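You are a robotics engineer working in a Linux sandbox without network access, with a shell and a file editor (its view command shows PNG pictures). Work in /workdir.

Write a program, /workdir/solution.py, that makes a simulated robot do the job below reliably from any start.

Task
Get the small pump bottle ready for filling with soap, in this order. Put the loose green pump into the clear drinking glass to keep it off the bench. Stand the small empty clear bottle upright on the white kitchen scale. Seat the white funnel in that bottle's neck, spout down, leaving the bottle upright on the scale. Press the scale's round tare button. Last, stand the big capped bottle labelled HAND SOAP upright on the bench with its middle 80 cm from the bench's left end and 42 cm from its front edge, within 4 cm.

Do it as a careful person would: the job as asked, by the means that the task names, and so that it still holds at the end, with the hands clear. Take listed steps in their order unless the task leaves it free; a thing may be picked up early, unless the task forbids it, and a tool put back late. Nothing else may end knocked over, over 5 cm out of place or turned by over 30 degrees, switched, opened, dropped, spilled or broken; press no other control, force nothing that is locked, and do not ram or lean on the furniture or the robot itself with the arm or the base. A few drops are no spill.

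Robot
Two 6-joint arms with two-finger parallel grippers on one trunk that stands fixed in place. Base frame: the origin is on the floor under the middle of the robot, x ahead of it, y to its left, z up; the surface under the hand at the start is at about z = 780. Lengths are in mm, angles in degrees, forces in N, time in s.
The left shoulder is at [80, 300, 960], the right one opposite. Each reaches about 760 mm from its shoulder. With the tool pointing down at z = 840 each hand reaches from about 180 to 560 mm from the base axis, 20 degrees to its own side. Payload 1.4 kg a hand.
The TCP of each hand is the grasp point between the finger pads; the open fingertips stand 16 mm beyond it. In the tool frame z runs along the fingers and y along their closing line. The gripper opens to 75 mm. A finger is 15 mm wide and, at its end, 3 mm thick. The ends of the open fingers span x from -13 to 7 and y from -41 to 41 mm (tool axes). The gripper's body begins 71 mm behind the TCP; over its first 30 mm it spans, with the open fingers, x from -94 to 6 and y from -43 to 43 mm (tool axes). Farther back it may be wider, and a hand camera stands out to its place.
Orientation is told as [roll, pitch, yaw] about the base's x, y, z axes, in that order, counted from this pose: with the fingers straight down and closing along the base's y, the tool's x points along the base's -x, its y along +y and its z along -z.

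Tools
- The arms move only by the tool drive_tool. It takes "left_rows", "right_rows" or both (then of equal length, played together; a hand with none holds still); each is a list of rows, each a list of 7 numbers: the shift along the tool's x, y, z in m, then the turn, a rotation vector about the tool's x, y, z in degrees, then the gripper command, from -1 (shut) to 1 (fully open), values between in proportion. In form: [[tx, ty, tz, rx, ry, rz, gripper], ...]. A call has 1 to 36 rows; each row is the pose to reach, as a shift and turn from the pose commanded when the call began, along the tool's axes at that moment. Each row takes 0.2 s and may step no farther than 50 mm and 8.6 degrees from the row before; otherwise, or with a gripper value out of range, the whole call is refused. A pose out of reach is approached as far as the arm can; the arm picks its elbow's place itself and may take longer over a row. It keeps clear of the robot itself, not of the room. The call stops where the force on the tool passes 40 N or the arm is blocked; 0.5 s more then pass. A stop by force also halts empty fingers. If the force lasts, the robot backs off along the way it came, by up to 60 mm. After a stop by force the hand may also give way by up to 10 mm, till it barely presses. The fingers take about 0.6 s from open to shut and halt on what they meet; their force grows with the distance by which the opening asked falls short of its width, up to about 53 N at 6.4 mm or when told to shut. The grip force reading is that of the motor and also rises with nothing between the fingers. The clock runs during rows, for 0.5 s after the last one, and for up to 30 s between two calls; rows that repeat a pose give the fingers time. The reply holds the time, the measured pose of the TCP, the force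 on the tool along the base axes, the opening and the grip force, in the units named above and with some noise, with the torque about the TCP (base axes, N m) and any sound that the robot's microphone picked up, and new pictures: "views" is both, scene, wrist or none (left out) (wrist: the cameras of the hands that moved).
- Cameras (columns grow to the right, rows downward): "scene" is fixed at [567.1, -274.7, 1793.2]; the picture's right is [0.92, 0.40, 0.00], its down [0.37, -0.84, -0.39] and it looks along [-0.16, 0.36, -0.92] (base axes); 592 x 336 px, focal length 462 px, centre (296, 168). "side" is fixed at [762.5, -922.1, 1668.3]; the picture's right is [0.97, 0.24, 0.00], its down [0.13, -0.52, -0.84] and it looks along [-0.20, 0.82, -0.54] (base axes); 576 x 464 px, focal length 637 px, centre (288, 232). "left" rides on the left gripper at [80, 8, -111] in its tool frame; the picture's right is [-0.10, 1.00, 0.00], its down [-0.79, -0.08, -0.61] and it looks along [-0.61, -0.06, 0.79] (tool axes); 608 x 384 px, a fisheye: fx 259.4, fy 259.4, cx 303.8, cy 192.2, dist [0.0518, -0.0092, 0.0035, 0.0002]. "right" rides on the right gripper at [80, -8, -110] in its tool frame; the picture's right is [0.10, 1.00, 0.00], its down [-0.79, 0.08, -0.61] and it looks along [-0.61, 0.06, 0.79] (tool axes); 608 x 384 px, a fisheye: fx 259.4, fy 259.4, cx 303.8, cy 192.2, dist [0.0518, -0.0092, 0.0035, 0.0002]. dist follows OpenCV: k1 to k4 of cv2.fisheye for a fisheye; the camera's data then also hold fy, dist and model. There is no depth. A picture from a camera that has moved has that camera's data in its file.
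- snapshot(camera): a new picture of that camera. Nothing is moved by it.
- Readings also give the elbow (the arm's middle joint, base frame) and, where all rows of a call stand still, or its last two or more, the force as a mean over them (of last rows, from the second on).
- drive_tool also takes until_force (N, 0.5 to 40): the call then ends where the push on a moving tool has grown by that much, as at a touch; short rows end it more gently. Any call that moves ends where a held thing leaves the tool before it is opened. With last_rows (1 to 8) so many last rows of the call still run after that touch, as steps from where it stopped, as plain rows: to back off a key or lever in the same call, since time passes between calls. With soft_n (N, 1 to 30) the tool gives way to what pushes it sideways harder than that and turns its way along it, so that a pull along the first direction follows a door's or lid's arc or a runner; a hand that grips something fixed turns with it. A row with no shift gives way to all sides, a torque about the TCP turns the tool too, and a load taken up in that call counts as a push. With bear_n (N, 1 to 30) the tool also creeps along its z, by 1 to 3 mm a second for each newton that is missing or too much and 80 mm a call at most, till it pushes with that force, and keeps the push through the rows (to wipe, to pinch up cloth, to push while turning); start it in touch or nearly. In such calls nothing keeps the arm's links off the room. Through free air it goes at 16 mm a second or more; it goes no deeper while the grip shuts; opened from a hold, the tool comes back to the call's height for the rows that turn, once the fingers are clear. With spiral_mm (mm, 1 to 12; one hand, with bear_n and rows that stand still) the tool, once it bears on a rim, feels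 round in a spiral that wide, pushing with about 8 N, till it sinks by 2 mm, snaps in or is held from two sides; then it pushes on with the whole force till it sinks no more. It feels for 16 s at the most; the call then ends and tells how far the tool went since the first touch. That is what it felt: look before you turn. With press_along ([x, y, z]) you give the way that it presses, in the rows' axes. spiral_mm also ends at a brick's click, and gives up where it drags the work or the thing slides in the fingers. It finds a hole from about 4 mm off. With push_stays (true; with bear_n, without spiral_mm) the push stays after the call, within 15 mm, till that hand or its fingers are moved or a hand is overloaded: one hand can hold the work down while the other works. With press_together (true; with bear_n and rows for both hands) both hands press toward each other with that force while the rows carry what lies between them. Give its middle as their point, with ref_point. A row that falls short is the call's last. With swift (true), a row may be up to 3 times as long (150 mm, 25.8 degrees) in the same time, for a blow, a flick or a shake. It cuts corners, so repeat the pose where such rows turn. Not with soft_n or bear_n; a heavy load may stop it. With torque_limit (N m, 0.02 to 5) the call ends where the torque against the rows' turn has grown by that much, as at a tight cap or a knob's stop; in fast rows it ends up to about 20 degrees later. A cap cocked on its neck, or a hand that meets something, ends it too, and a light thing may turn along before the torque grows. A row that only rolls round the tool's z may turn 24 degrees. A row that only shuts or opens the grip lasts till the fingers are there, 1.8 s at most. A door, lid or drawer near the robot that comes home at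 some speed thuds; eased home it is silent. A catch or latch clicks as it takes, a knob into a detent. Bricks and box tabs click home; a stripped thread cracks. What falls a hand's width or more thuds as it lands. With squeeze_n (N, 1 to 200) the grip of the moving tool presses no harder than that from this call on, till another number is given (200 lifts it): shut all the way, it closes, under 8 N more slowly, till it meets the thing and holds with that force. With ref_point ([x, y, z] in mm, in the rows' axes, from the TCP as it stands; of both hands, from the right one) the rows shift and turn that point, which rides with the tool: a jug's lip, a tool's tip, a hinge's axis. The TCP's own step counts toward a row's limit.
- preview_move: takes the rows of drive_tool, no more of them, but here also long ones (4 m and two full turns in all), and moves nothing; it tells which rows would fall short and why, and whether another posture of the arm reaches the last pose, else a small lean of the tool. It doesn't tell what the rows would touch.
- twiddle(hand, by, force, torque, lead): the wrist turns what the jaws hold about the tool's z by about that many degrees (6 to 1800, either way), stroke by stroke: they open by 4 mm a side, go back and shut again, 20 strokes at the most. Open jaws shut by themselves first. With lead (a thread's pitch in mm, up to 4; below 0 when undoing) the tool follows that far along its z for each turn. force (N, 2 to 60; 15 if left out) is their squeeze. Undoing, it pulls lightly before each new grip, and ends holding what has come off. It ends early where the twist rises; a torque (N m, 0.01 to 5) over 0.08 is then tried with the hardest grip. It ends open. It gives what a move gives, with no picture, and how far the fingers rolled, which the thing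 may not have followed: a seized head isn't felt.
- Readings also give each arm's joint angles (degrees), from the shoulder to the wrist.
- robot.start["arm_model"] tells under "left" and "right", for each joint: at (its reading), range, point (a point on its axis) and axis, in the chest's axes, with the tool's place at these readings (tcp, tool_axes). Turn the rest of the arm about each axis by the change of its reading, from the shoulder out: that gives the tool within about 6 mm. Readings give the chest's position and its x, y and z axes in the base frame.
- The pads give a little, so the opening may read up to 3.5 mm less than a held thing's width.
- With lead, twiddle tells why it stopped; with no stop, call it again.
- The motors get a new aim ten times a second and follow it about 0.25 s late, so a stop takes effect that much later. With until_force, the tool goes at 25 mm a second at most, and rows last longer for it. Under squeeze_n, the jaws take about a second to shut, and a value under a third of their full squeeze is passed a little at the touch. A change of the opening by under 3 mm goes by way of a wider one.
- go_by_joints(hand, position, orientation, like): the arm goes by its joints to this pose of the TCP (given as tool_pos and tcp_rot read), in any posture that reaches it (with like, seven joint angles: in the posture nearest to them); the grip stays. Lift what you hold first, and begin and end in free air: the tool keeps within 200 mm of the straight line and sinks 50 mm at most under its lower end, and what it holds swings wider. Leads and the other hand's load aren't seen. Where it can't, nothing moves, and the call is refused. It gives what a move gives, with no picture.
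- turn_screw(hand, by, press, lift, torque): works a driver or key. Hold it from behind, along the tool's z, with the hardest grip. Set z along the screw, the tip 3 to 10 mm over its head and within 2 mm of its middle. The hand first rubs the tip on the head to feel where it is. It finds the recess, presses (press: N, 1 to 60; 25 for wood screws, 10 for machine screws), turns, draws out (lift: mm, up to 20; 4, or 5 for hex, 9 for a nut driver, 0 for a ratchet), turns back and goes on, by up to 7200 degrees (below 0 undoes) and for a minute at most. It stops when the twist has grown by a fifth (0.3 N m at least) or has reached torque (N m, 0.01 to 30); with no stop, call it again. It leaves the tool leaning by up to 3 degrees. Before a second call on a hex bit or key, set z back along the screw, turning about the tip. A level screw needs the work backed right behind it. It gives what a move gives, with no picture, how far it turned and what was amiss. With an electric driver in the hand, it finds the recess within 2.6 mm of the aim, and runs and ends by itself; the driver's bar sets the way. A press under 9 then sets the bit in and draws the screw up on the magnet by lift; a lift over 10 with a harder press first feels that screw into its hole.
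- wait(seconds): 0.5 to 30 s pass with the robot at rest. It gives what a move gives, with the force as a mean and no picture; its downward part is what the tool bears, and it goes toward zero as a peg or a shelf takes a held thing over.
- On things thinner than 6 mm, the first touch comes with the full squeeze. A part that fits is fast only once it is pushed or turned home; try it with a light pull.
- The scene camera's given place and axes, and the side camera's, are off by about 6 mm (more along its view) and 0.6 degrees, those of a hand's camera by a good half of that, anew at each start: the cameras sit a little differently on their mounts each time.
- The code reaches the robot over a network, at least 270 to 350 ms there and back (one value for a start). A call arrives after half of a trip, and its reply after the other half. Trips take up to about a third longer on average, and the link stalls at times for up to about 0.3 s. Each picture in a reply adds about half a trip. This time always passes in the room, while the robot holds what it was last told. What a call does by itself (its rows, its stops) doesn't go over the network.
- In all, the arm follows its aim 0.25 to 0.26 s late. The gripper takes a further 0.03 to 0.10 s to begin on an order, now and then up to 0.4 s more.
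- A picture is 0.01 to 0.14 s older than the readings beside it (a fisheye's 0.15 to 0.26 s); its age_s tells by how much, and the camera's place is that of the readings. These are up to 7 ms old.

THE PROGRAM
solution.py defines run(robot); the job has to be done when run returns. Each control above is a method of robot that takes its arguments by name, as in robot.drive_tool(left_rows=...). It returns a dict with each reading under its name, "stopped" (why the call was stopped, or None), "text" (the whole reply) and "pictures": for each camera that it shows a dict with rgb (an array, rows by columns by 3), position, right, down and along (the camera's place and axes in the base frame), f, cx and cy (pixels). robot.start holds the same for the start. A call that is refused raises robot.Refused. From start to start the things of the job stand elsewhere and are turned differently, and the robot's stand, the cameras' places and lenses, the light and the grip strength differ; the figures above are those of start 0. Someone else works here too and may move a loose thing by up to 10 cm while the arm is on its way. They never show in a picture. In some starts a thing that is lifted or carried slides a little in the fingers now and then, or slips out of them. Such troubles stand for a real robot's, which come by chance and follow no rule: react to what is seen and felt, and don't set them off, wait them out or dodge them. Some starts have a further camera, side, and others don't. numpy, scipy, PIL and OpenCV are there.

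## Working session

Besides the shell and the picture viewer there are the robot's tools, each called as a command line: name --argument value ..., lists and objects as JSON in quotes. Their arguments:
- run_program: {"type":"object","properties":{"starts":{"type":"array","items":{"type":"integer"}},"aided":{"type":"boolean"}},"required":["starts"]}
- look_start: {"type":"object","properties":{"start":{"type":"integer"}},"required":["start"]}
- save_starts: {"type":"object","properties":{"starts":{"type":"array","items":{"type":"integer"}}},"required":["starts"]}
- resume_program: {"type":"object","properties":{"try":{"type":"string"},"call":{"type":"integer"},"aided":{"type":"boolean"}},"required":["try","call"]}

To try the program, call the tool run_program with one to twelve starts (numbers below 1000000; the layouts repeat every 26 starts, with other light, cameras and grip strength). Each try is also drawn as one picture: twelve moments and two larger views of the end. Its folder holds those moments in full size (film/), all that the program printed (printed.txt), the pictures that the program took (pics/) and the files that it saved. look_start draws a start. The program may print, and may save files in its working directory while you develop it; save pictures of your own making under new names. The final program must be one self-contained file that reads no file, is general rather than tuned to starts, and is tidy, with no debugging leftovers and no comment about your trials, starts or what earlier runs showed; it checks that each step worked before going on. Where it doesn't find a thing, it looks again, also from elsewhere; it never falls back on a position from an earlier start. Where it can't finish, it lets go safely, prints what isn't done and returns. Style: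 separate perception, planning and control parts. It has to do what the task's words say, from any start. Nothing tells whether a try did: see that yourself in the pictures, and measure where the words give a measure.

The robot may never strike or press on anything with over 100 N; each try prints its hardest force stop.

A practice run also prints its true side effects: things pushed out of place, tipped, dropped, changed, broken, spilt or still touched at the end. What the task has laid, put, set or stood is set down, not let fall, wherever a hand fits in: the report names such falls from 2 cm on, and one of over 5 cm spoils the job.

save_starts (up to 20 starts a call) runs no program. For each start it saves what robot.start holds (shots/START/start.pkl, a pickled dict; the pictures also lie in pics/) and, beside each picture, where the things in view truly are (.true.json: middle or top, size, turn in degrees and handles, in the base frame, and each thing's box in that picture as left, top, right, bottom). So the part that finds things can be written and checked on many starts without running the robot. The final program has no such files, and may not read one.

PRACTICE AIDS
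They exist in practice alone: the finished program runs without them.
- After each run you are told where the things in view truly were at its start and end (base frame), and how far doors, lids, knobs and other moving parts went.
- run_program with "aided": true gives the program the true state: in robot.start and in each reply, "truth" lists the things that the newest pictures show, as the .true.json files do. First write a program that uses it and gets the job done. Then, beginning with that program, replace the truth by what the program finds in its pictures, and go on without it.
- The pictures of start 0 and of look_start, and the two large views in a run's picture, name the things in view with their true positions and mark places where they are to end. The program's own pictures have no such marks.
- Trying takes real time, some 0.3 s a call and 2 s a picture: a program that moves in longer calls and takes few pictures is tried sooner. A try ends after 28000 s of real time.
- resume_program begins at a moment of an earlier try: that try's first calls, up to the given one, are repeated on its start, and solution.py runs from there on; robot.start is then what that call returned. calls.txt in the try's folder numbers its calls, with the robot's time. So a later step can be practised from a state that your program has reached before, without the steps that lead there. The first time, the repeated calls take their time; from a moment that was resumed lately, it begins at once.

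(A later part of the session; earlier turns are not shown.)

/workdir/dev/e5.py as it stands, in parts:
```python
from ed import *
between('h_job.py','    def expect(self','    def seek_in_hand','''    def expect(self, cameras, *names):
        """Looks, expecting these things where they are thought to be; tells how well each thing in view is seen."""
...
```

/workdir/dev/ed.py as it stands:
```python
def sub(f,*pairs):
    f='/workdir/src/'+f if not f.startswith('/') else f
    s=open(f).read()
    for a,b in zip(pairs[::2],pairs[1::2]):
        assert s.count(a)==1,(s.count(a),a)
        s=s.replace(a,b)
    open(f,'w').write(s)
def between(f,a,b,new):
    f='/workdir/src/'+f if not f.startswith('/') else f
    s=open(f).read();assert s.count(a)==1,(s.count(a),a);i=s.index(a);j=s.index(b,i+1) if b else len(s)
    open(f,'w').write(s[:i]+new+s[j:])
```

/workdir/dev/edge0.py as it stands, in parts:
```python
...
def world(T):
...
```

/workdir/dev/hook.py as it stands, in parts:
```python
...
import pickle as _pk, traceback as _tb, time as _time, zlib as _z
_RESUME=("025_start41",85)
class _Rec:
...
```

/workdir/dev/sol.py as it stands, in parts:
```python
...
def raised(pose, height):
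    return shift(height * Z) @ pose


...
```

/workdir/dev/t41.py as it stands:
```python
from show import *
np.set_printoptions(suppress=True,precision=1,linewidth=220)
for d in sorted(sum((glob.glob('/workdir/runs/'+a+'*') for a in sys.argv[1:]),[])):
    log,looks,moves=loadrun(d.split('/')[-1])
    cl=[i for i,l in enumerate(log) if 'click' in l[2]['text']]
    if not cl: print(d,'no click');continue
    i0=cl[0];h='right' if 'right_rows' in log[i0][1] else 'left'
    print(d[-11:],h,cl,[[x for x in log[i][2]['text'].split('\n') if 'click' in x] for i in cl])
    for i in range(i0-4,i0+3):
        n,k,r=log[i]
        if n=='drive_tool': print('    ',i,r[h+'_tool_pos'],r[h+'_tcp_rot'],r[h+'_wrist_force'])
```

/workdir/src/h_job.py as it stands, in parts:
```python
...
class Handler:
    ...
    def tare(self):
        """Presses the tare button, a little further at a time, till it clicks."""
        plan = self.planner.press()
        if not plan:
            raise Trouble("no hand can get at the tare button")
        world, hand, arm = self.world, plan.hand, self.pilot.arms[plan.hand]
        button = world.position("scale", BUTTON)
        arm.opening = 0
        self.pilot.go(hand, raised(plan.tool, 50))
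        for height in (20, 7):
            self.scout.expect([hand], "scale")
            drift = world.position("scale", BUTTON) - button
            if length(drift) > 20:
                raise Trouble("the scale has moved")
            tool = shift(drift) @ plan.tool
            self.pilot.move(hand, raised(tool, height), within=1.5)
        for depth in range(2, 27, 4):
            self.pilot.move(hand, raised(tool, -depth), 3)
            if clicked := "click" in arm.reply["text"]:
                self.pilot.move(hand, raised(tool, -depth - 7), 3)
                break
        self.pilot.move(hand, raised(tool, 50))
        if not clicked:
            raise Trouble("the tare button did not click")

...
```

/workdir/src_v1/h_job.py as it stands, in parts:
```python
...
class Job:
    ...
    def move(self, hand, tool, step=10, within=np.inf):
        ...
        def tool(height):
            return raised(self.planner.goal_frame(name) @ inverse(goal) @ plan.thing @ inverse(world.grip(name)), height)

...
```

```bash
cd /workdir/dev; export OMP_NUM_THREADS=1; python t41.py 027_start55 027_start50 027_start51 027_start47; cat /workdir/src/c_shapes.py | sed -n 130,263p
```

```text
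027_start47 left [107] [['heard: click']]
     104 [293.5, 332.0, 834.4] [1.6, -28.6, 9.0] [-0.1, -0.9, 2.0]
     106 [292.5, 332.9, 820.8] [1.7, -28.5, 9.0] [-0.3, -0.5, 2.0]
     107 [292.2, 333.2, 813.1] [1.7, -28.5, 9.0] [-1.8, -2.1, 6.0]
     108 [292.2, 333.2, 812.9] [1.6, -28.6, 9.0] [-2.0, -0.5, 8.3]
     109 [292.1, 332.7, 868.4] [1.6, -28.7, 8.7] [0.3, 0.0, -2.7]
027_start50 left [116] [['heard: click']]
     113 [442.0, 72.0, 840.3] [-1.6, -32.7, -45.8] [-1.6, -0.5, 1.4]
     115 [442.6, 73.3, 827.8] [-1.7, -32.5, -45.5] [-1.2, -1.6, 1.5]
     116 [442.4, 73.1, 821.1] [-1.7, -32.7, -45.5] [-0.7, -0.3, 3.1]
     117 [442.4, 73.3, 819.5] [-1.6, -32.9, -45.5] [-2.5, 0.0, 6.9]
     118 [442.6, 74.1, 869.1] [-1.7, -32.7, -45.3] [-0.8, -0.7, -2.7]
027_start51 left [108] [['heard: click']]
     105 [259.1, 433.5, 834.4] [2.2, -28.7, 76.0] [0.2, 0.6, 3.2]
     107 [259.0, 433.6, 821.7] [2.3, -28.7, 76.0] [0.5, 1.0, 1.8]
     108 [259.3, 433.9, 813.8] [2.4, -28.9, 76.2] [-1.2, 0.2, 3.8]
     109 [259.2, 434.3, 812.9] [2.6, -28.9, 76.0] [-4.6, -3.6, 14.6]
     110 [259.9, 433.2, 865.3] [2.3, -28.8, 76.4] [-0.6, 0.1, -2.5]
027_start55 right [120] [['heard: click']]
     116 [443.7, 129.7, 844.3] [-8.1, -53.1, 118.1] [-2.1, -1.5, 2.3]
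     118 [444.9, 129.2, 830.0] [-7.9, -53.1, 118.0] [1.0, 0.6, 1.3]
     119 [445.5, 131.7, 826.5] [-9.2, -53.4, 119.1] [4.6, 1.7, 1.8]
     120 [447.3, 131.1, 825.2] [-9.5, -53.6, 119.3] [-3.4, -2.9, 3.0]
     121 [451.1, 135.8, 823.8] [-12.5, -54.0, 121.9] [1.1, 0.1, 3.8]
     122 [446.2, 129.4, 877.7] [-8.9, -53.1, 118.8] [-1.2, -0.1, -2.2]
    marks: list = field(default_factory=list)

    def outline(self, eye):
        parts = self.marks + [solid for solid in self.solids if solid.cue is not None]
        return Outline.joined([part.outline(eye) for part in parts])

    def distance(self, points):
        return np.min([solid.distance(points) for solid in self.solids], axis=0)

    def surface(self):
        return np.vstack([solid.surface for solid in self.solids])

    def foot(self):
        return self.surface()[:, 2].min() * Z

    def middle(self):
        heights = self.surface()[:, 2]
        return (heights.min() + heights.max()) / 2 * Z

    def resting(self, attitude):
        """The pose, turned so, that has the middle over the origin and the lowest point level with it."""
        pose = attitude @ shift(-self.middle())
        return raised(pose, -place(pose, self.surface())[:, 2].min())

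    def hides(self, points, eye):
        """Which of the points lie behind an opaque part, seen from the eye."""
        hidden = np.zeros(len(points), bool)
        ways = unit(eye - points)
        for solid in self.solids:
            if solid.opaque:
                centre = solid.surface.mean(axis=0)
                reach = length(solid.surface - centre).max()
                steps = ((centre - points) * ways).sum(axis=1)[:, None] + np.linspace(-reach, reach, 25)
                samples = points[:, None] + ways[:, None] * np.maximum(steps, 0)[..., None]
                hidden |= (solid.distance(samples) < -1.5).any(axis=1)
        return hidden


SCALE_TOP = 18.0
PAN = np.array([18.0, 0.0, SCALE_TOP])
DISPLAY = np.array([-86.0, 0.0, SCALE_TOP])
BUTTON = np.array([-86.0, -55.0, 21.0])
GLASS_FLOOR, GLASS_TOP = 15.0, 92.0
BOTTLE_TOP, FUNNEL_TOP, SOAP_TOP = 128.0, 72.0, 177.0
FUNNEL_RIM = 31.6
PUMP_TIP = -118.5

SHAPES = {
    "front": Shape([], [Outline.line(500 * Y, -500 * Y, -X, ANY_EDGE, 15)]),
    "end": Shape([], [Outline.line(0 * X, 400 * X, Y, ANY_EDGE, 10)]),
    "scale": Shape([Block((-110, -85, 0), (110, 85, SCALE_TOP))],
                   [Outline.rectangle((110, 85), 20, SCALE_TOP * Z, DARKER, 6),
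                    Outline.rectangle((12, 30), 0, DISPLAY, LIGHTER, 4),
                    Outline.ring(9, BUTTON - Z, LIGHTER)]),
    "glass": Shape([Lathe([(0, 36), (GLASS_TOP, 39.5)])], [Outline.ring(38.5, 91 * Z, DARK_LINE)]),
    "bottle": Shape([Lathe([(0, 21, 16), (4, 24.5, 19.5), (92, 24.3, 19.2), (100, 20.5, 17), (108, 14, 13.5),
                            (114, 12, 12), (BOTTLE_TOP, 11.6, 11.6)], GREY_EDGE)]),
    "funnel": Shape([Lathe([(0, 5.3), (30, 6.4), (60, 30.5), (FUNNEL_TOP, 32.4)], ANY_EDGE, opaque=True,
                           outlined_below=70)],
                    [Rim(FUNNEL_RIM, FUNNEL_TOP)]),
    "soap": Shape([Lathe([(161, 16.3), (SOAP_TOP, 16.3)], ANY_EDGE, opaque=True),
                   Lathe([(0, 29), (5, 33), (122, 33), (135, 26.5), (152, 15), (161, 15)], GREY_EDGE, opaque=True)]),
    "pump": Shape([Lathe([(-8, 13.8), (4.5, 14), (6.5, 11.5)], GREEN_EDGE, opaque=True),
                   Lathe([(24, 5.8), (31, 6.8), (34, 9), (36.5, 9), (38.5, 6)], GREEN_EDGE, opaque=True),
                   Lathe([(4, 4), (29.5, 3.2)], GREEN_EDGE, opaque=True, pose=shift(37.5 * Z) @ turn(101 * Y)),
                   Lathe([(PUMP_TIP, 2), (-36, 2), (-25, 5), (24, 5)])]),
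}


def gripper_shape(hand):
    """The open gripper's edges that a hand's own camera sees against the room."""
    marks = [Outline.line(*np.array(ends) * (1, 1 if hand == "right" else -1, 1), Z, LIGHTER)
             for ends in ([(6, -22, -63), (6, -7, -63)], [(6, 0, -73), (6, 17, -73)])]
    for side in (1, -1):
        inner = (np.array([(-9, 0.65, 16), (-19, 0.6, 4), (-45, -0.1, -42)]) + FULL_OPENING / 2 * Y) * (1, side, 1)
        outer = (np.array([(6, 3.9, 8), (6, 8.4, -13.5), (6, 22.9, -48)]) + FULL_OPENING / 2 * Y) * (1, side, 1)
        marks += [Outline.line(a, b, -side * Y, LIGHTER) for a, b in itertools.pairwise(inner)]
        marks += [Outline.line(a, b, side * Y, LIGHTER) for a, b in itertools.pairwise(outer)]
    return Shape([], marks)


def disc(radius, *heights):
    return np.vstack([circle(count) * radius * share + height * Z
                      for height in heights for count, share in ((3, 0.45), (8, 1))])


@dataclass
class Patch:
    """Points on or around a thing that should show a tint, and how much that counts."""
    tint: str
    points: np.ndarray
    weight: float = 1.0


@dataclass
class Look:
    """One way in which a thing rests: its tints, its pose, and the turns and steps to seek it in."""
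    patches: list
    rest: np.ndarray = field(default_factory=lambda: np.eye(4))
    turns: tuple = (0,)
    grid: float = 4.0


def lying(name, tilt, patches, spin=0):
    return Look(patches, SHAPES[name].resting(turn(tilt * X) @ turn(spin * Z)), range(0, 360, 10))


FRONT_LOOK = Look([Patch("wood", lattice((15, 35), spaced(-400, 400, 40), [0])),
                   Patch("not wood", lattice((-15, -35), spaced(-400, 400, 40), [0]))], turns=range(-70, 71))
END_LOOK = Look([Patch("wood", lattice(spaced(20, 200, 30), (-15, -40, -80), [0])),
                 Patch("not wood", lattice(spaced(20, 200, 30), (15, 40, 80, 160), [0]))])
PUMP_PATCHES = [Patch("green", [(0, 0, 0)]), Patch("green", lattice((-8, 8), [0], (-4, 2))),
                Patch("green", [(0, 0, 30), (10, 0, 35), (20, 0, 33)]),
                Patch("not green", [(0, 0, -17), (-22, 0, 0), (-18, 0, 25), (0, 0, 48), (22, 0, 0), (18, 0, 18)])]
BOTTLE_BODY = disc(12, 20, 60, 100)
BOTTLE_PATCHES = [Patch("busy", BOTTLE_BODY), Patch("changed", BOTTLE_BODY, 0.8),
                  Patch("grey", BOTTLE_BODY, 0.6), Patch("not white", BOTTLE_BODY, 0.6)]

# The things in the order in which they are sought, each with its usual look first.
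LOOKS = {
    "scale": [Look([Patch("white", disc(72, SCALE_TOP)), Patch("white", lattice((-92, 92), (-72, 72), [SCALE_TOP])),
                    Patch("not white", Outline.rectangle((122, 97), 0, SCALE_TOP * Z, DARKER, 40).points, 0.8)],
                   turns=range(0, 360, 4), grid=6)],
    "soap": [Look([Patch("greenish", disc(25, 105)), Patch("white", disc(9, SOAP_TOP), 0.7)]),
             lying("soap", 90, [Patch("greenish", disc(22, 15, 60, 110)), Patch("grey", disc(9, 169), 0.7)])],
    "pump": [lying("pump", 87, PUMP_PATCHES, spin) for spin in (196, -16)],
    "funnel": [Look([Patch("busy", 31 * circle(12) + FUNNEL_TOP * Z), Patch("grey", disc(22, FUNNEL_TOP), 0.75),
                     Patch("not white", 38 * circle(12) + FUNNEL_TOP * Z, 0.75)]),
               lying("funnel", 67, [Patch("changed", np.vstack([disc(18, 58), disc(2, 10, 30)]), 0.85),
                                    Patch("grey", disc(18, 58), 0.75)])],
    "glass": [Look([Patch("busy", 38 * circle(12) + GLASS_TOP * Z), Patch("not grey", disc(24, GLASS_TOP), 0.5)])],
    "bottle": [Look(BOTTLE_PATCHES + [Patch("not busy", 48 * circle(16) + 55 * Z, 0.7)], turns=range(0, 180, 45)),
               lying("bottle", 90, BOTTLE_PATCHES)],
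}
```

```bash
cd /workdir/dev; export OMP_NUM_THREADS=1; cp -r ../src ../src_v6; python - <<'EOF'
from ed import *
between('h_job.py','        for depth in range(2, 27, 4):','        self.pilot.move(hand, raised(tool, 50))\n        if not clicked','''        for force in np.arange(0, 5, 0.8):
            self.pilot.move(hand, raised(tool, -3), 3, load=-force)
            if clicked := "click" in arm.reply["text"]:
                with contextlib.suppress(Trouble):
                    self.pilot.move(hand, raised(tool, -3), 3, load=-force - 1.6)
                break
        self.pilot.move(hand, world.tool(hand), 3, load=0)
''')
sub('h_job.py','Presses the tare button, a little further at a time, till it clicks.','Presses the tare button, a little harder at a time, till it clicks, and then home.')
sub('/workdir/dev/hook.py','_RESUME=("025_start41",85)','_RESUME=("027_start55",112)')
EOF
python build.py hook.py; ./trs 027_start55 108 124
```

```text
108 look right [-0.5 0.6 -0.1] soa0.63 bot0.52 end0.98 fun0.84
109 move right t 251.1 [493.9 137.7 991. ] err [-0.7 0.1 0.3] F [-1.1 0.5 -0.4] w 74.7
110 look right [-1.5 1.3 -0.4] soa0.63 bot0.67 end0.79 fun0.77
111 move left t 256.3 [ 58.6 540.6 1066.6] err [ 3.6 -2.6 -6.2] F [ 1.9 -1.8 -2.9] w 75.0
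112 move right t 263.2 [ 84. -509.5 1039.5] err [ 0.1 -0.2 1.1] F [ 1.4 -0.5 0.8] w 74.7
113 look scene 0 fro0.85 sca0.90 soa0.68 pum0.70 gla0.99 fun0.69
113 look scene 0 fro0.86 sca0.90 soa0.68 pum0.70 gla0.99 fun0.69
113 TARE
113 plan press ('right', 4.6, 'tilt', 50)
114 move right t 272.0 [442.2 123.5 866.6] err [ 2. -1. 1.7] F [-10.8 -6.8 -0.3] w 0.0
115 look right [ 2.2 -1.2 -1.2] fro0.73 sca0.76 pum0.69 gla0.59 bot0.64 end0.93 fun0.87
116 move right t 275.1 [439. 125. 834.7] err [-1.1 0.4 -0.4] F [-2.1 -1.5 2.3] w 0.0
117 look right [ 0.1 -0.2 -0. ] fro0.66 sca0.71 pum0.84 gla0.85 bot0.66 end0.88 fun0.83
118 move right t 277.7 [440.3 124.2 820.5] err [ 0. -0.1 -1.4] F [1. 0.6 1.3] w 0.0
119 move right t 280.0 [441. 126.8 816.8] err [0.7 2.4 4. ] F [4.6 1.7 1.8] w 0.0
120 TEXT None ['heard: click']
120 move right t 282.1 [442.7 126.3 815.5] err [2.5 1.9 6.6] F [-3.4 -2.9 3. ] w 0.0
121 move right t 284.5 [446.6 131.2 813.6] err [ 6.4 6.8 11.8] F [1.1 0.1 3.8] w 0.0
122 move right t 287.2 [441. 125.1 868.2] err [0.9 0.6 3.3] F [-1.2 -0.1 -2.2] w 0.0
123 move right t 294.8 [ 81.9 -509.2 1039.7] err [-1.7 -0.3 1.1] F [-0.2 0.1 -0.4] w 0.0
124 look scene 0 fro0.85 sca0.91 soa0.69 pum0.69 gla0.99 fun0.69
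124 look scene 0 fro0.85 sca0.91 soa0.68 pum0.70 gla0.99 fun0.70
124 BRING soap
124 plan grasp soap ('right', 2.2, 'tilt', 80)
124 PICK soap
124 APPROACH soap
```

resume_program --try "027_start55" --call 112 --aided true

```text
start 55: the program ran to its end; ended at 359 s after 30 calls; force stops 0; side effects: none; picture: runs/028_start55/film.png
truly, at the start (base frame, mm): green pump middle [470.0, -85.0, 794.0], turned 0.0 degrees; tumbler middle [340.0, 75.0, 826.0], turned 145.0 degrees; clear bottle middle [583.0, 17.0, 844.0], turned 38.0 degrees; kitchen scale pan top [548.0, 180.0, 798.0], turned -90.0 degrees; small funnel middle [581.0, -218.0, 816.0], turned 18.0 degrees; kitchen scale tare button middle [444.0, 125.0, 799.0], slid to -0.0 (shut 0.0, open 2.0); soap refill bottle middle [731.0, 14.0, 868.0], turned 58.0 degrees; bench top [780.0, -100.0, 780.0], turned -90.0 degrees; green pump head middle [465.0, -170.0, 792.0], slid to -0.0 (shut 0.0, open 11.0); kitchen scale middle [530.0, 180.0, 789.0], turned -90.0 degrees; mug middle [620.0, -440.0, 827.0], turned -115.0 degrees; mug middle [600.0, -590.0, 827.0], turned -75.0 degrees; face cloth middle [701.0, 499.0, 783.0], its own corners [[538.0, 649.0, 783.0], [551.0, 347.0, 783.0], [855.0, 355.0, 783.0], [841.0, 657.0, 783.0]], 100% lying open; refill bottle cap middle [731.0, 14.0, 950.0], turned 58.0 degrees
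truly, at the end (base frame, mm): green pump middle [347.0, 79.0, 844.0], turned 79.0 degrees; tumbler middle [340.0, 75.0, 826.0], turned 145.0 degrees; clear bottle middle [548.0, 179.0, 862.0], turned 51.0 degrees; kitchen scale pan top [548.0, 180.0, 798.0], turned -90.0 degrees; small funnel middle [548.0, 179.0, 930.0], turned -7.0 degrees; kitchen scale tare button middle [444.0, 125.0, 799.0], slid to -0.0 (shut 0.0, open 2.0); soap refill bottle middle [687.0, -98.0, 868.0], turned 49.0 degrees; bench top [780.0, -100.0, 780.0], turned -90.0 degrees
truly, parts that move: kitchen scale tare button slides from 0 (shut) to 2 (open) mm: -0 at the start, -0 to 2 on the way, -0 at the end; green pump head slides from 0 (shut) to 11 (open) mm: -0 at the start, -0 to -0 on the way, -0 at the end; kettle lid turns from 0 (shut) to 82 (open) degrees: -0 at the start, -0 to -0 on the way, -0 at the end
Trouble: the funnel is not where it was
143 calls; cpu 27; ['73']
```

```bash
cd /workdir/dev; ./trs 028_start55 113 128
```

```text
113 look scene 0 fro0.84 sca0.90 soa0.68 pum0.69 gla0.98 fun0.69
113 look scene 0 fro0.84 sca0.91 soa0.67 pum0.70 gla0.98 fun0.69
113 TARE
113 plan press ('right', 4.6, 'tilt', 50)
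114 move right t 294.8 [442.2 123.7 867.1] err [ 1.9 -0.7 2.2] F [-3.6 -3.4 0.7] w 0.0
115 look right [ 2.1 -1.2 -0.8] fro0.73 sca0.78 pum0.73 gla0.69 bot0.61 end0.91 fun0.85
116 move right t 297.9 [439.4 125.1 834.1] err [-0.6 0.6 -0.8] F [ 1.1 -0.3 1.7] w 0.0
117 look right [ 0.2 -0.2 -0.5] fro0.63 sca0.70 pum0.88 gla0.81 bot0.66 end0.90 fun0.83
118 move right t 300.6 [440. 123.6 820.1] err [-0.2 -0.7 -1.8] F [1. 0.9 1.2] w 0.0
119 TEXT None ['heard: click']
119 move right t 302.8 [441.5 126.2 816. ] err [1.3 1.8 4.2] F [ 1.7 -0.1 3.2] w 0.0
120 move right t 304.7 [440.7 126.1 814. ] err [0.5 1.8 2.1] F [1.3 0.9 4.4] w 0.0
121 move right t 306.4 [439.9 126.4 815.1] err [-0.8 0.3 1.1] F [-4.3 -4.3 1.7] w 0.0
122 move right t 308.9 [439.9 124.1 865.6] err [-0.2 -0.3 0.6] F [ 0.4 0.6 -2.1] w 0.0
123 move right t 316.6 [ 82.9 -508.8 1039.8] err [-0.8 -0.1 1.4] F [ 1.8 -1. 2.4] w 0.0
124 look scene 0 fro0.85 sca0.91 soa0.70 pum0.69 gla0.99 fun0.69
124 look scene 0 fro0.85 sca0.91 soa0.70 pum0.69 gla0.99 fun0.70
124 BRING soap
124 plan grasp soap ('right', 2.2, 'tilt', 80)
124 PICK soap
124 APPROACH soap
125 move right t 324.0 [616.2 -32.2 968.5] err [1.7 0.1 0.6] F [-5.7 -2.8 0.5] w 75.0
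126 look right [ 0.8 -1.5 -0.4] sca0.97 soa0.62 bot0.69 fun0.67
127 move right t 327.2 [655.7 -12.6 960.8] err [1.5 0.9 0.6] F [-4.4 -3.2 -0.1] w 75.0
128 look right [ 0.2 -0.5 0.2] soa0.68 bot0.70 fun0.88
```

run_program --starts '[57,58,59,60,61,62,63,64,65,66,67,68]' --aided true

```text
start 57: the program ran to its end; ended at 302 s after 135 calls; force stops 0; side effects: none; picture: runs/029_start57/film.png
truly, at the start (base frame, mm): green pump middle [370.0, -135.0, 794.0], turned 0.0 degrees; tumbler middle [278.0, -124.0, 826.0], turned -25.0 degrees; clear bottle middle [486.0, -36.0, 844.0], turned 128.0 degrees; kitchen scale pan top [448.0, 130.0, 798.0], turned -90.0 degrees; small funnel middle [496.0, -133.0, 816.0], turned 36.0 degrees; kitchen scale tare button middle [344.0, 75.0, 799.0], slid to -0.0 (shut 0.0, open 2.0); soap refill bottle middle [667.0, -42.0, 868.0], turned -15.0 degrees; bench top [680.0, -150.0, 780.0], turned -90.0 degrees; green pump head middle [365.0, -220.0, 792.0], slid to -0.0 (shut 0.0, open 11.0); kitchen scale middle [430.0, 130.0, 789.0], turned -90.0 degrees; mug middle [520.0, -490.0, 827.0], turned -115.0 degrees; face cloth middle [601.0, 449.0, 783.0], its own corners [[438.0, 599.0, 783.0], [451.0, 297.0, 783.0], [755.0, 305.0, 783.0], [741.0, 607.0, 783.0]], 100% lying open; mug middle [500.0, -640.0, 827.0], turned -75.0 degrees; refill bottle cap middle [667.0, -42.0, 950.0], turned -15.0 degrees; teaspoon middle [710.0, -480.0, 787.0], turned -6.0 degrees
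truly, at the end (base frame, mm): green pump middle [283.0, -120.0, 844.0], turned 85.0 degrees; tumbler middle [278.0, -124.0, 826.0], turned -25.0 degrees; clear bottle middle [437.0, 134.0, 862.0], turned 157.0 degrees; kitchen scale pan top [448.0, 130.0, 798.0], turned -90.0 degrees; small funnel middle [437.0, 134.0, 930.0], turned 56.0 degrees; kitchen scale tare button middle [344.0, 75.0, 799.0], slid to -0.0 (shut 0.0, open 2.0); soap refill bottle middle [591.0, -138.0, 868.0], turned -23.0 degrees; bench top [680.0, -150.0, 780.0], turned -90.0 degrees
truly, parts that move: kitchen scale tare button slides from 0 (shut) to 2 (open) mm: -0 at the start, -0 to 2 on the way, -0 at the end; green pump head slides from 0 (shut) to 11 (open) mm: -0 at the start, -0 to -0 on the way, -0 at the end
136 calls; cpu 38; []

start 58: the program ran to its end; ended at 297 s after 135 calls; force stops 0; side effects: none; picture: runs/029_start58/film.png
truly, at the start (base frame, mm): green pump middle [470.0, -185.0, 794.0], turned 0.0 degrees; tumbler middle [374.0, -152.0, 826.0], turned 149.0 degrees; clear bottle middle [592.0, -66.0, 844.0], turned 113.0 degrees; kitchen scale pan top [548.0, 80.0, 798.0], turned -90.0 degrees; small funnel middle [653.0, -219.0, 816.0], turned -130.0 degrees; kitchen scale tare button middle [444.0, 25.0, 799.0], slid to -0.0 (shut 0.0, open 2.0); soap refill bottle middle [733.0, -63.0, 868.0], turned -78.0 degrees; bench top [780.0, -200.0, 780.0], turned -90.0 degrees; green pump head middle [465.0, -270.0, 792.0], slid to -0.0 (shut 0.0, open 11.0); kitchen scale middle [530.0, 80.0, 789.0], turned -90.0 degrees; mug middle [620.0, -540.0, 827.0], turned -115.0 degrees; face cloth middle [701.0, 399.0, 783.0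], its own corners [[538.0, 549.0, 783.0], [551.0, 247.0, 783.0], [855.0, 255.0, 783.0], [841.0, 557.0, 783.0]], 100% lying open; refill bottle cap middle [733.0, -63.0, 950.0], turned -78.0 degrees; mug middle [600.0, -690.0, 827.0], turned -75.0 degrees
truly, at the end (base frame, mm): green pump middle [381.0, -151.0, 844.0], turned 36.0 degrees; tumbler middle [374.0, -152.0, 826.0], turned 149.0 degrees; clear bottle middle [551.0, 78.0, 862.0], turned 125.0 degrees; kitchen scale pan top [548.0, 80.0, 798.0], turned -90.0 degrees; small funnel middle [551.0, 78.0, 930.0], turned -102.0 degrees; kitchen scale tare button middle [444.0, 25.0, 799.0], slid to -0.0 (shut 0.0, open 2.0); soap refill bottle middle [695.0, -192.0, 868.0], turned -91.0 degrees; bench top [780.0, -200.0, 780.0], turned -90.0 degrees
truly, parts that move: kitchen scale tare button slides from 0 (shut) to 2 (open) mm: -0 at the start, -0 to 2 on the way, -0 at the end; green pump head slides from 0 (shut) to 11 (open) mm: -0 at the start, -0 to -0 on the way, -0 at the end
136 calls; cpu 31; []

start 59: the program ran to its end; ended at 303 s after 135 calls; force stops 0; side effects: none; picture: runs/029_start59/film.png
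truly, at the start (base frame, mm): green pump middle [470.0, -135.0, 794.0], turned 0.0 degrees; tumbler middle [378.0, -98.0, 826.0], turned 38.0 degrees; clear bottle middle [589.0, -25.0, 844.0], turned -169.0 degrees; kitchen scale pan top [548.0, 130.0, 798.0], turned -90.0 degrees; small funnel middle [662.0, -267.0, 816.0], turned 143.0 degrees; kitchen scale tare button middle [444.0, 75.0, 799.0], slid to -0.0 (shut 0.0, open 2.0); soap refill bottle middle [762.0, -11.0, 868.0], turned 110.0 degrees; bench top [780.0, -150.0, 780.0], turned -90.0 degrees; green pump head middle [465.0, -220.0, 792.0], slid to -0.0 (shut 0.0, open 11.0); kitchen scale middle [530.0, 130.0, 789.0], turned -90.0 degrees; mug middle [620.0, -490.0, 827.0], turned -115.0 degrees; face cloth middle [701.0, 449.0, 783.0], its own corners [[538.0, 599.0, 783.0], [551.0, 297.0, 783.0], [855.0, 305.0, 783.0], [841.0, 607.0, 783.0]], 100% lying open; mug middle [600.0, -640.0, 827.0], turned -75.0 degrees
truly, at the end (base frame, mm): green pump middle [384.0, -95.0, 844.0], turned 40.0 degrees; tumbler middle [378.0, -98.0, 826.0], turned 38.0 degrees; clear bottle middle [548.0, 132.0, 862.0], turned -156.0 degrees; kitchen scale pan top [548.0, 130.0, 798.0], turned -90.0 degrees; small funnel middle [548.0, 132.0, 930.0], turned 180.0 degrees; kitchen scale tare button middle [444.0, 75.0, 799.0], slid to -0.0 (shut 0.0, open 2.0); soap refill bottle middle [693.0, -146.0, 868.0], turned 102.0 degrees; bench top [780.0, -150.0, 780.0], turned -90.0 degrees
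truly, parts that move: kitchen scale tare button slides from 0 (shut) to 2 (open) mm: -0 at the start, -0 to 2 on the way, -0 at the end; green pump head slides from 0 (shut) to 11 (open) mm: -0 at the start, -0 to -0 on the way, -0 at the end
136 calls; cpu 30; []

start 60: the program ran to its end; ended at 323 s after 137 calls; force stops 0; side effects: none; picture: runs/029_start60/film.png
truly, at the start (base frame, mm): green pump middle [520.0, -135.0, 794.0], turned 0.0 degrees; tumbler middle [400.0, -87.0, 826.0], turned 53.0 degrees; clear bottle middle [659.0, -27.0, 844.0], turned 68.0 degrees; kitchen scale pan top [598.0, 130.0, 798.0], turned -90.0 degrees; small funnel middle [717.0, -238.0, 816.0], turned 54.0 degrees; kitchen scale tare button middle [494.0, 75.0, 799.0], slid to -0.0 (shut 0.0, open 2.0); soap refill bottle middle [788.0, -32.0, 868.0], turned 6.0 degrees; bench top [830.0, -150.0, 780.0], turned -90.0 degrees; green pump head middle [515.0, -220.0, 792.0], slid to -0.0 (shut 0.0, open 11.0); kitchen scale middle [580.0, 130.0, 789.0], turned -90.0 degrees; mug middle [670.0, -490.0, 827.0], turned -115.0 degrees; face cloth middle [751.0, 449.0, 783.0], its own corners [[588.0, 599.0, 783.0], [601.0, 297.0, 783.0], [905.0, 305.0, 783.0], [891.0, 607.0, 783.0]], 100% lying open; mug middle [650.0, -640.0, 827.0], turned -75.0 degrees
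truly, at the end (base frame, mm): green pump middle [407.0, -86.0, 844.0], turned 99.0 degrees; tumbler middle [400.0, -87.0, 826.0], turned 53.0 degrees; clear bottle middle [602.0, 134.0, 862.0], turned 46.0 degrees; kitchen scale pan top [598.0, 130.0, 798.0], turned -90.0 degrees; small funnel middle [602.0, 134.0, 930.0], turned 87.0 degrees; kitchen scale tare button middle [494.0, 75.0, 799.0], slid to -0.0 (shut 0.0, open 2.0); soap refill bottle middle [741.0, -146.0, 868.0], turned -2.0 degrees; bench top [830.0, -150.0, 780.0], turned -90.0 degrees
truly, parts that move: kitchen scale tare button slides from 0 (shut) to 2 (open) mm: -0 at the start, -0 to 2 on the way, -0 at the end; green pump head slides from 0 (shut) to 11 (open) mm: -0 at the start, -0 to -0 on the way, -0 at the end
138 calls; cpu 32; []

start 61: the program ran to its end; ended at 405 s after 159 calls; force stops 0; side effects: none; picture: runs/029_start61/film.png
truly, at the start (base frame, mm): green pump middle [420.0, -185.0, 794.0], turned 0.0 degrees; tumbler middle [318.0, -143.0, 826.0], turned 124.0 degrees; clear bottle middle [547.0, -65.0, 844.0], turned 134.0 degrees; kitchen scale pan top [498.0, 80.0, 798.0], turned -90.0 degrees; small funnel middle [657.0, -269.0, 816.0], turned 78.0 degrees; kitchen scale tare button middle [394.0, 25.0, 799.0], slid to -0.0 (shut 0.0, open 2.0); soap refill bottle middle [697.0, -62.0, 868.0], turned 74.0 degrees; bench top [730.0, -200.0, 780.0], turned -90.0 degrees; green pump head middle [415.0, -270.0, 792.0], slid to -0.0 (shut 0.0, open 11.0); kitchen scale middle [480.0, 80.0, 789.0], turned -90.0 degrees; face cloth middle [651.0, 399.0, 783.0], its own corners [[488.0, 549.0, 783.0], [501.0, 247.0, 783.0],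 [805.0, 255.0, 783.0], [791.0, 557.0, 783.0]], 100% lying open; mug middle [570.0, -540.0, 827.0], turned -115.0 degrees; refill bottle cap middle [697.0, -62.0, 950.0], turned 74.0 degrees; mug middle [550.0, -690.0, 827.0], turned -75.0 degrees
truly, at the end (base frame, mm): green pump middle [323.0, -138.0, 844.0], turned 96.0 degrees; tumbler middle [318.0, -143.0, 826.0], turned 124.0 degrees; clear bottle middle [494.0, 83.0, 862.0], turned 145.0 degrees; kitchen scale pan top [498.0, 80.0, 798.0], turned -90.0 degrees; small funnel middle [494.0, 83.0, 930.0], turned 104.0 degrees; kitchen scale tare button middle [394.0, 25.0, 799.0], slid to -0.0 (shut 0.0, open 2.0); soap refill bottle middle [641.0, -197.0, 868.0], turned 64.0 degrees; bench top [730.0, -200.0, 780.0], turned -90.0 degrees
truly, parts that move: kitchen scale tare button slides from 0 (shut) to 2 (open) mm: -0 at the start, -0 to 2 on the way, -0 at the end; green pump head slides from 0 (shut) to 11 (open) mm: -0 at the start, -0 to -0 on the way, -0 at the end
160 calls; cpu 93; []

start 62: the program ran to its end; ended at 319 s after 139 calls; force stops 0; side effects: none; picture: runs/029_start62/film.png
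truly, at the start (base frame, mm): green pump middle [272.0, -393.0, 794.0], turned -45.0 degrees; tumbler middle [240.0, -214.0, 826.0], turned -102.0 degrees; clear bottle middle [453.0, -417.0, 844.0], turned -109.0 degrees; kitchen scale pan top [515.0, -260.0, 798.0], turned -135.0 degrees; small funnel middle [272.0, -540.0, 816.0], turned 121.0 degrees; kitchen scale tare button middle [402.0, -226.0, 799.0], slid to -0.0 (shut 0.0, open 2.0); soap refill bottle middle [536.0, -520.0, 868.0], turned -37.0 degrees; bench top [481.0, -622.0, 780.0], turned -135.0 degrees; kitchen scale middle [502.0, -247.0, 789.0], turned -135.0 degrees; green pump head middle [209.0, -449.0, 792.0], slid to -0.0 (shut 0.0, open 11.0); refill bottle cap middle [536.0, -520.0, 950.0], turned -37.0 degrees
truly, at the end (base frame, mm): green pump middle [241.0, -208.0, 844.0], turned 80.0 degrees; tumbler middle [240.0, -214.0, 826.0], turned -102.0 degrees; clear bottle middle [517.0, -259.0, 862.0], turned -88.0 degrees; kitchen scale pan top [515.0, -260.0, 798.0], turned -135.0 degrees; small funnel middle [517.0, -259.0, 930.0], turned -155.0 degrees; kitchen scale tare button middle [402.0, -226.0, 799.0], slid to -0.0 (shut 0.0, open 2.0); soap refill bottle middle [417.0, -563.0, 868.0], turned -46.0 degrees; bench top [481.0, -622.0, 780.0], turned -135.0 degrees; mug middle [127.0, -750.0, 827.0], turned -160.0 degrees; refill bottle cap middle [417.0, -563.0, 950.0], turned -46.0 degrees; mug middle [7.0, -841.0, 827.0], turned -120.0 degrees
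truly, parts that move: kitchen scale tare button slides from 0 (shut) to 2 (open) mm: -0 at the start, -0 to 2 on the way, -0 at the end; green pump head slides from 0 (shut) to 11 (open) mm: -0 at the start, -0 to -0 on the way, -0 at the end
140 calls; cpu 38; []

start 63: the program ran to its end; ended at 307 s after 135 calls; force stops 0; side effects: none; picture: runs/029_start63/film.png
truly, at the start (base frame, mm): green pump middle [470.0, -185.0, 794.0], turned 0.0 degrees; tumbler middle [375.0, -105.0, 826.0], turned -120.0 degrees; clear bottle middle [585.0, -88.0, 844.0], turned 82.0 degrees; kitchen scale pan top [548.0, 80.0, 798.0], turned -90.0 degrees; small funnel middle [666.0, -196.0, 816.0], turned -145.0 degrees; kitchen scale tare button middle [444.0, 25.0, 799.0], slid to -0.0 (shut 0.0, open 2.0); soap refill bottle middle [747.0, -89.0, 868.0], turned -30.0 degrees; bench top [780.0, -200.0, 780.0], turned -90.0 degrees; green pump head middle [465.0, -270.0, 792.0], slid to -0.0 (shut 0.0, open 11.0); kitchen scale middle [530.0, 80.0, 789.0], turned -90.0 degrees; mug middle [620.0, -540.0, 827.0], turned -115.0 degrees; face cloth middle [701.0, 399.0, 783.0], its own corners [[538.0, 549.0, 783.0], [551.0, 247.0, 783.0], [855.0, 255.0, 783.0], [841.0, 557.0, 783.0]], 100% lying open; refill bottle cap middle [747.0, -89.0, 950.0], turned -30.0 degrees; mug middle [600.0, -690.0, 827.0], turned -75.0 degrees
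truly, at the end (base frame, mm): green pump middle [381.0, -102.0, 844.0], turned 69.0 degrees; tumbler middle [375.0, -105.0, 826.0], turned -120.0 degrees; clear bottle middle [549.0, 81.0, 862.0], turned 68.0 degrees; kitchen scale pan top [548.0, 80.0, 798.0], turned -90.0 degrees; small funnel middle [549.0, 81.0, 930.0], turned -116.0 degrees; kitchen scale tare button middle [444.0, 25.0, 799.0], slid to -0.0 (shut 0.0, open 2.0); soap refill bottle middle [692.0, -188.0, 868.0], turned -39.0 degrees; bench top [780.0, -200.0, 780.0], turned -90.0 degrees
truly, parts that move: kitchen scale tare button slides from 0 (shut) to 2 (open) mm: -0 at the start, -0 to 2 on the way, -0 at the end; green pump head slides from 0 (shut) to 11 (open) mm: -0 at the start, -0 to -0 on the way, -0 at the end
136 calls; cpu 31; []

start 64: the program ran to its end; ended at 302 s after 134 calls; force stops 0; side effects: none; picture: runs/029_start64/film.png
truly, at the start (base frame, mm): green pump middle [520.0, -185.0, 794.0], turned 0.0 degrees; tumbler middle [436.0, -201.0, 826.0], turned 59.0 degrees; clear bottle middle [648.0, -61.0, 844.0], turned -22.0 degrees; kitchen scale pan top [598.0, 80.0, 798.0], turned -90.0 degrees; small funnel middle [654.0, -290.0, 816.0], turned -8.0 degrees; kitchen scale tare button middle [494.0, 25.0, 799.0], slid to -0.0 (shut 0.0, open 2.0); soap refill bottle middle [781.0, -73.0, 868.0], turned -51.0 degrees; bench top [830.0, -200.0, 780.0], turned -90.0 degrees; green pump head middle [515.0, -270.0, 792.0], slid to -0.0 (shut 0.0, open 11.0); kitchen scale middle [580.0, 80.0, 789.0], turned -90.0 degrees; mug middle [670.0, -540.0, 827.0], turned -115.0 degrees; face cloth middle [751.0, 399.0, 783.0], its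 own corners [[588.0, 549.0, 783.0], [601.0, 247.0, 783.0], [905.0, 255.0, 783.0], [891.0, 557.0, 783.0]], 100% lying open
truly, at the end (base frame, mm): green pump middle [443.0, -202.0, 844.0], turned 24.0 degrees; tumbler middle [436.0, -201.0, 826.0], turned 59.0 degrees; clear bottle middle [591.0, 76.0, 862.0], turned 11.0 degrees; kitchen scale pan top [598.0, 80.0, 798.0], turned -90.0 degrees; small funnel middle [591.0, 76.0, 930.0], turned 11.0 degrees; kitchen scale tare button middle [494.0, 25.0, 799.0], slid to -0.0 (shut 0.0, open 2.0); soap refill bottle middle [740.0, -191.0, 868.0], turned -44.0 degrees; bench top [830.0, -200.0, 780.0], turned -90.0 degrees
truly, parts that move: kitchen scale tare button slides from 0 (shut) to 2 (open) mm: -0 at the start, -0 to 2 on the way, -0 at the end; green pump head slides from 0 (shut) to 11 (open) mm: -0 at the start, -0 to -0 on the way, -0 at the end
135 calls; cpu 33; []

start 65: the program ran to its end; ended at 301 s after 134 calls; force stops 0; side effects: none; picture: runs/029_start65/film.png
truly, at the start (base frame, mm): green pump middle [470.0, -135.0, 794.0], turned 0.0 degrees; tumbler middle [340.0, -82.0, 826.0], turned -37.0 degrees; clear bottle middle [584.0, -18.0, 844.0], turned 101.0 degrees; kitchen scale pan top [548.0, 130.0, 798.0], turned -90.0 degrees; small funnel middle [671.0, -251.0, 816.0], turned -128.0 degrees; kitchen scale tare button middle [444.0, 75.0, 799.0], slid to -0.0 (shut 0.0, open 2.0); soap refill bottle middle [735.0, -33.0, 868.0], turned 12.0 degrees; bench top [780.0, -150.0, 780.0], turned -90.0 degrees; green pump head middle [465.0, -220.0, 792.0], slid to -0.0 (shut 0.0, open 11.0); kitchen scale middle [530.0, 130.0, 789.0],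 turned -90.0 degrees; mug middle [620.0, -490.0, 827.0], turned -115.0 degrees; face cloth middle [701.0, 449.0, 783.0], its own corners [[538.0, 599.0, 783.0], [551.0, 297.0, 783.0], [855.0, 305.0, 783.0], [841.0, 607.0, 783.0]], 100% lying open; mug middle [600.0, -640.0, 827.0], turned -75.0 degrees; refill bottle cap middle [735.0, -33.0, 950.0], turned 12.0 degrees
truly, at the end (base frame, mm): green pump middle [345.0, -76.0, 844.0], turned 18.0 degrees; tumbler middle [340.0, -82.0, 826.0], turned -37.0 degrees; clear bottle middle [550.0, 134.0, 862.0], turned 116.0 degrees; kitchen scale pan top [548.0, 130.0, 798.0], turned -90.0 degrees; small funnel middle [550.0, 134.0, 930.0], turned -91.0 degrees; kitchen scale tare button middle [444.0, 75.0, 799.0], slid to -0.0 (shut 0.0, open 2.0); soap refill bottle middle [694.0, -144.0, 868.0], turned 5.0 degrees; bench top [780.0, -150.0, 780.0], turned -90.0 degrees
truly, parts that move: kitchen scale tare button slides from 0 (shut) to 2 (open) mm: -0 at the start, -0 to 2 on the way, -0 at the end; green pump head slides from 0 (shut) to 11 (open) mm: -0 at the start, -0 to -0 on the way, -0 at the end
135 calls; cpu 30; []

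start 66: the program ran to its end; ended at 372 s after 181 calls; force stops 0; side effects: none; picture: runs/029_start66/film.png
truly, at the start (base frame, mm): green pump middle [420.0, 15.0, 794.0], turned 0.0 degrees; tumbler middle [317.0, 140.0, 826.0], turned 3.0 degrees; clear bottle middle [550.0, 139.0, 844.0], turned -157.0 degrees; kitchen scale pan top [498.0, 280.0, 798.0], turned -90.0 degrees; small funnel middle [629.0, -119.0, 816.0], turned -54.0 degrees; kitchen scale tare button middle [394.0, 225.0, 799.0], slid to -0.0 (shut 0.0, open 2.0); soap refill bottle middle [714.0, 131.0, 868.0], turned 170.0 degrees; bench top [730.0, 0.0, 780.0], turned -90.0 degrees; kitchen scale middle [480.0, 280.0, 789.0], turned -90.0 degrees; mug middle [570.0, -340.0, 827.0], turned -115.0 degrees; mug middle [550.0, -490.0, 827.0], turned -75.0 degrees; green pump head middle [415.0, -70.0, 792.0], slid to -0.0 (shut 0.0, open 11.0); refill bottle cap middle [714.0, 131.0, 950.0], turned 170.0 degrees; teaspoon middle [760.0, -330.0, 787.0], turned -6.0 degrees; face cloth middle [651.0, 599.0, 783.0], its own corners [[488.0, 749.0, 783.0], [501.0, 447.0, 783.0], [805.0, 455.0, 783.0], [791.0, 757.0, 783.0]], 100% lying open; night light middle [562.0, -666.0, 800.0], turned 110.0 degrees
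truly, at the end (base frame, mm): green pump middle [317.0, 133.0, 844.0], turned -74.0 degrees; tumbler middle [317.0, 140.0, 826.0], turned 3.0 degrees; clear bottle middle [502.0, 278.0, 862.0], turned -141.0 degrees; kitchen scale pan top [498.0, 280.0, 798.0], turned -90.0 degrees; small funnel middle [502.0, 277.0, 930.0], turned -19.0 degrees; kitchen scale tare button middle [394.0, 225.0, 799.0], slid to -0.0 (shut 0.0, open 2.0); soap refill bottle middle [640.0, -2.0, 868.0], turned 157.0 degrees; bench top [730.0, 0.0, 780.0], turned -90.0 degrees
truly, parts that move: kitchen scale tare button slides from 0 (shut) to 2 (open) mm: -0 at the start, -0 to 2 on the way, -0 at the end; green pump head slides from 0 (shut) to 11 (open) mm: -0 at the start, -0 to -0 on the way, -0 at the end; kettle switch turns from 0 (shut) to 14 (open) degrees: 0 at the start, 0 to 0 on the way, 0 at the end
182 calls; cpu 32; []

start 67: the program ran to its end; ended at 291 s after 128 calls; force stops 0; side effects: none; picture: runs/029_start67/film.png
truly, at the start (base frame, mm): green pump middle [420.0, 15.0, 794.0], turned 0.0 degrees; tumbler middle [340.0, 84.0, 826.0], turned -66.0 degrees; clear bottle middle [551.0, 105.0, 844.0], turned -169.0 degrees; kitchen scale pan top [498.0, 280.0, 798.0], turned -90.0 degrees; small funnel middle [662.0, 16.0, 816.0], turned 166.0 degrees; kitchen scale tare button middle [394.0, 225.0, 799.0], slid to -0.0 (shut 0.0, open 2.0); soap refill bottle middle [715.0, 112.0, 868.0], turned -84.0 degrees; bench top [730.0, 0.0, 780.0], turned -90.0 degrees; kitchen scale middle [480.0, 280.0, 789.0], turned -90.0 degrees; mug middle [570.0, -340.0, 827.0], turned -115.0 degrees; mug middle [550.0, -490.0,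 827.0], turned -75.0 degrees; green pump head middle [415.0, -70.0, 792.0], slid to -0.0 (shut 0.0, open 11.0); refill bottle cap middle [715.0, 112.0, 950.0], turned -84.0 degrees; teaspoon middle [760.0, -330.0, 787.0], turned -6.0 degrees; face cloth middle [651.0, 599.0, 783.0], its own corners [[488.0, 749.0, 783.0], [501.0, 447.0, 783.0], [805.0, 455.0, 783.0], [791.0, 757.0, 783.0]], 100% lying open; night light middle [562.0, -666.0, 800.0], turned 110.0 degrees
truly, at the end (base frame, mm): green pump middle [343.0, 78.0, 844.0], turned -38.0 degrees; tumbler middle [340.0, 84.0, 826.0], turned -66.0 degrees; clear bottle middle [501.0, 280.0, 862.0], turned -150.0 degrees; kitchen scale pan top [498.0, 280.0, 798.0], turned -90.0 degrees; small funnel middle [501.0, 280.0, 930.0], turned 176.0 degrees; kitchen scale tare button middle [394.0, 225.0, 799.0], slid to -0.0 (shut 0.0, open 2.0); soap refill bottle middle [641.0, 0.0, 868.0], turned -96.0 degrees; bench top [730.0, 0.0, 780.0], turned -90.0 degrees
truly, parts that move: kitchen scale tare button slides from 0 (shut) to 2 (open) mm: -0 at the start, -0 to 2 on the way, -0 at the end; green pump head slides from 0 (shut) to 11 (open) mm: -0 at the start, -0 to -0 on the way, -0 at the end; kettle switch turns from 0 (shut) to 14 (open) degrees: 0 at the start, 0 to 0 on the way, 0 at the end
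129 calls; cpu 28; []

start 68: the program ran to its end; ended at 305 s after 129 calls; force stops 0; side effects: none; picture: runs/029_start68/film.png
truly, at the start (base frame, mm): green pump middle [520.0, -185.0, 794.0], turned 0.0 degrees; tumbler middle [353.0, -118.0, 826.0], turned 173.0 degrees; clear bottle middle [631.0, -86.0, 844.0], turned 38.0 degrees; kitchen scale pan top [598.0, 80.0, 798.0], turned -90.0 degrees; small funnel middle [598.0, -301.0, 816.0], turned 44.0 degrees; kitchen scale tare button middle [494.0, 25.0, 799.0], slid to -0.0 (shut 0.0, open 2.0); soap refill bottle middle [793.0, -72.0, 868.0], turned -164.0 degrees; bench top [830.0, -200.0, 780.0], turned -90.0 degrees; green pump head middle [515.0, -270.0, 792.0], slid to -0.0 (shut 0.0, open 11.0); kitchen scale middle [580.0, 80.0, 789.0], turned -90.0 degrees; mug middle [670.0, -540.0, 827.0], turned -115.0 degrees; face cloth middle [751.0, 399.0, 783.0], its own corners [[588.0, 549.0, 783.0], [601.0, 247.0, 783.0], [905.0, 255.0, 783.0], [891.0, 557.0, 783.0]], 100% lying open
truly, at the end (base frame, mm): green pump middle [356.0, -124.0, 844.0], turned -24.0 degrees; tumbler middle [353.0, -118.0, 826.0], turned 173.0 degrees; clear bottle middle [596.0, 79.0, 862.0], turned 36.0 degrees; kitchen scale pan top [598.0, 80.0, 798.0], turned -90.0 degrees; small funnel middle [596.0, 79.0, 930.0], turned 79.0 degrees; kitchen scale tare button middle [494.0, 25.0, 799.0], slid to -0.0 (shut 0.0, open 2.0); soap refill bottle middle [743.0, -199.0, 868.0], turned -171.0 degrees; bench top [830.0, -200.0, 780.0], turned -90.0 degrees
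truly, parts that move: kitchen scale tare button slides from 0 (shut) to 2 (open) mm: -0 at the start, -0 to 2 on the way, -0 at the end; green pump head slides from 0 (shut) to 11 (open) mm: -0 at the start, -0 to -0 on the way, -0 at the end
130 calls; cpu 29; []
```

```bash
cd /workdir/dev; grep -n "true\|plan\|BRING\|TEXT\|LOCATE" /workdir/runs/029_start66/trace.txt | cut -c1-140 | awk -F: '{$1="";print}' | grep -v "true" | head -40; echo; grep  "plan\|BRING\|TEXT\|LOCATE" /workdir/runs/029_start61/trace.txt | cut -c1-140
```

```text
   7 TEXT None ["left hand out of reach, approached as far as the arm can  row 16 (row 16  the arm would meet the robot's body; short by 2
  12 BRING pump
  12 plan grasp pump ('left', 1.5, 'tilt', 10)
  52 BRING bottle
  52 plan grasp bottle ('left', 0.0, 'tilt', 35)
  77 BRING funnel
  77 plan grasp funnel ('left', 1.3, 'tilt', 60)
 139 plan press ('left', 0.6, 'tilt', 30)
 149 TEXT None ['heard  click']
 154 BRING soap
 154 plan grasp soap ('left', 1.4, 'tilt', 60)

 12 BRING pump
 12 plan grasp pump ('right', 0.1, 'tilt', 0)
 43 BRING bottle
 43 plan grasp bottle ('left', 0.0, 'tilt', 35)
 66 LOCATE bottle
 68 BRING funnel
 68 plan grasp funnel None
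 92 BRING funnel
 92 plan grasp funnel ('right', 1.0, 'tilt', 20)
130 plan press ('left', 0.1, 'tilt', 30)
136 TEXT None ['heard: click']
141 BRING soap
141 plan grasp soap ('right', 1.5, 'tilt', 65)
```

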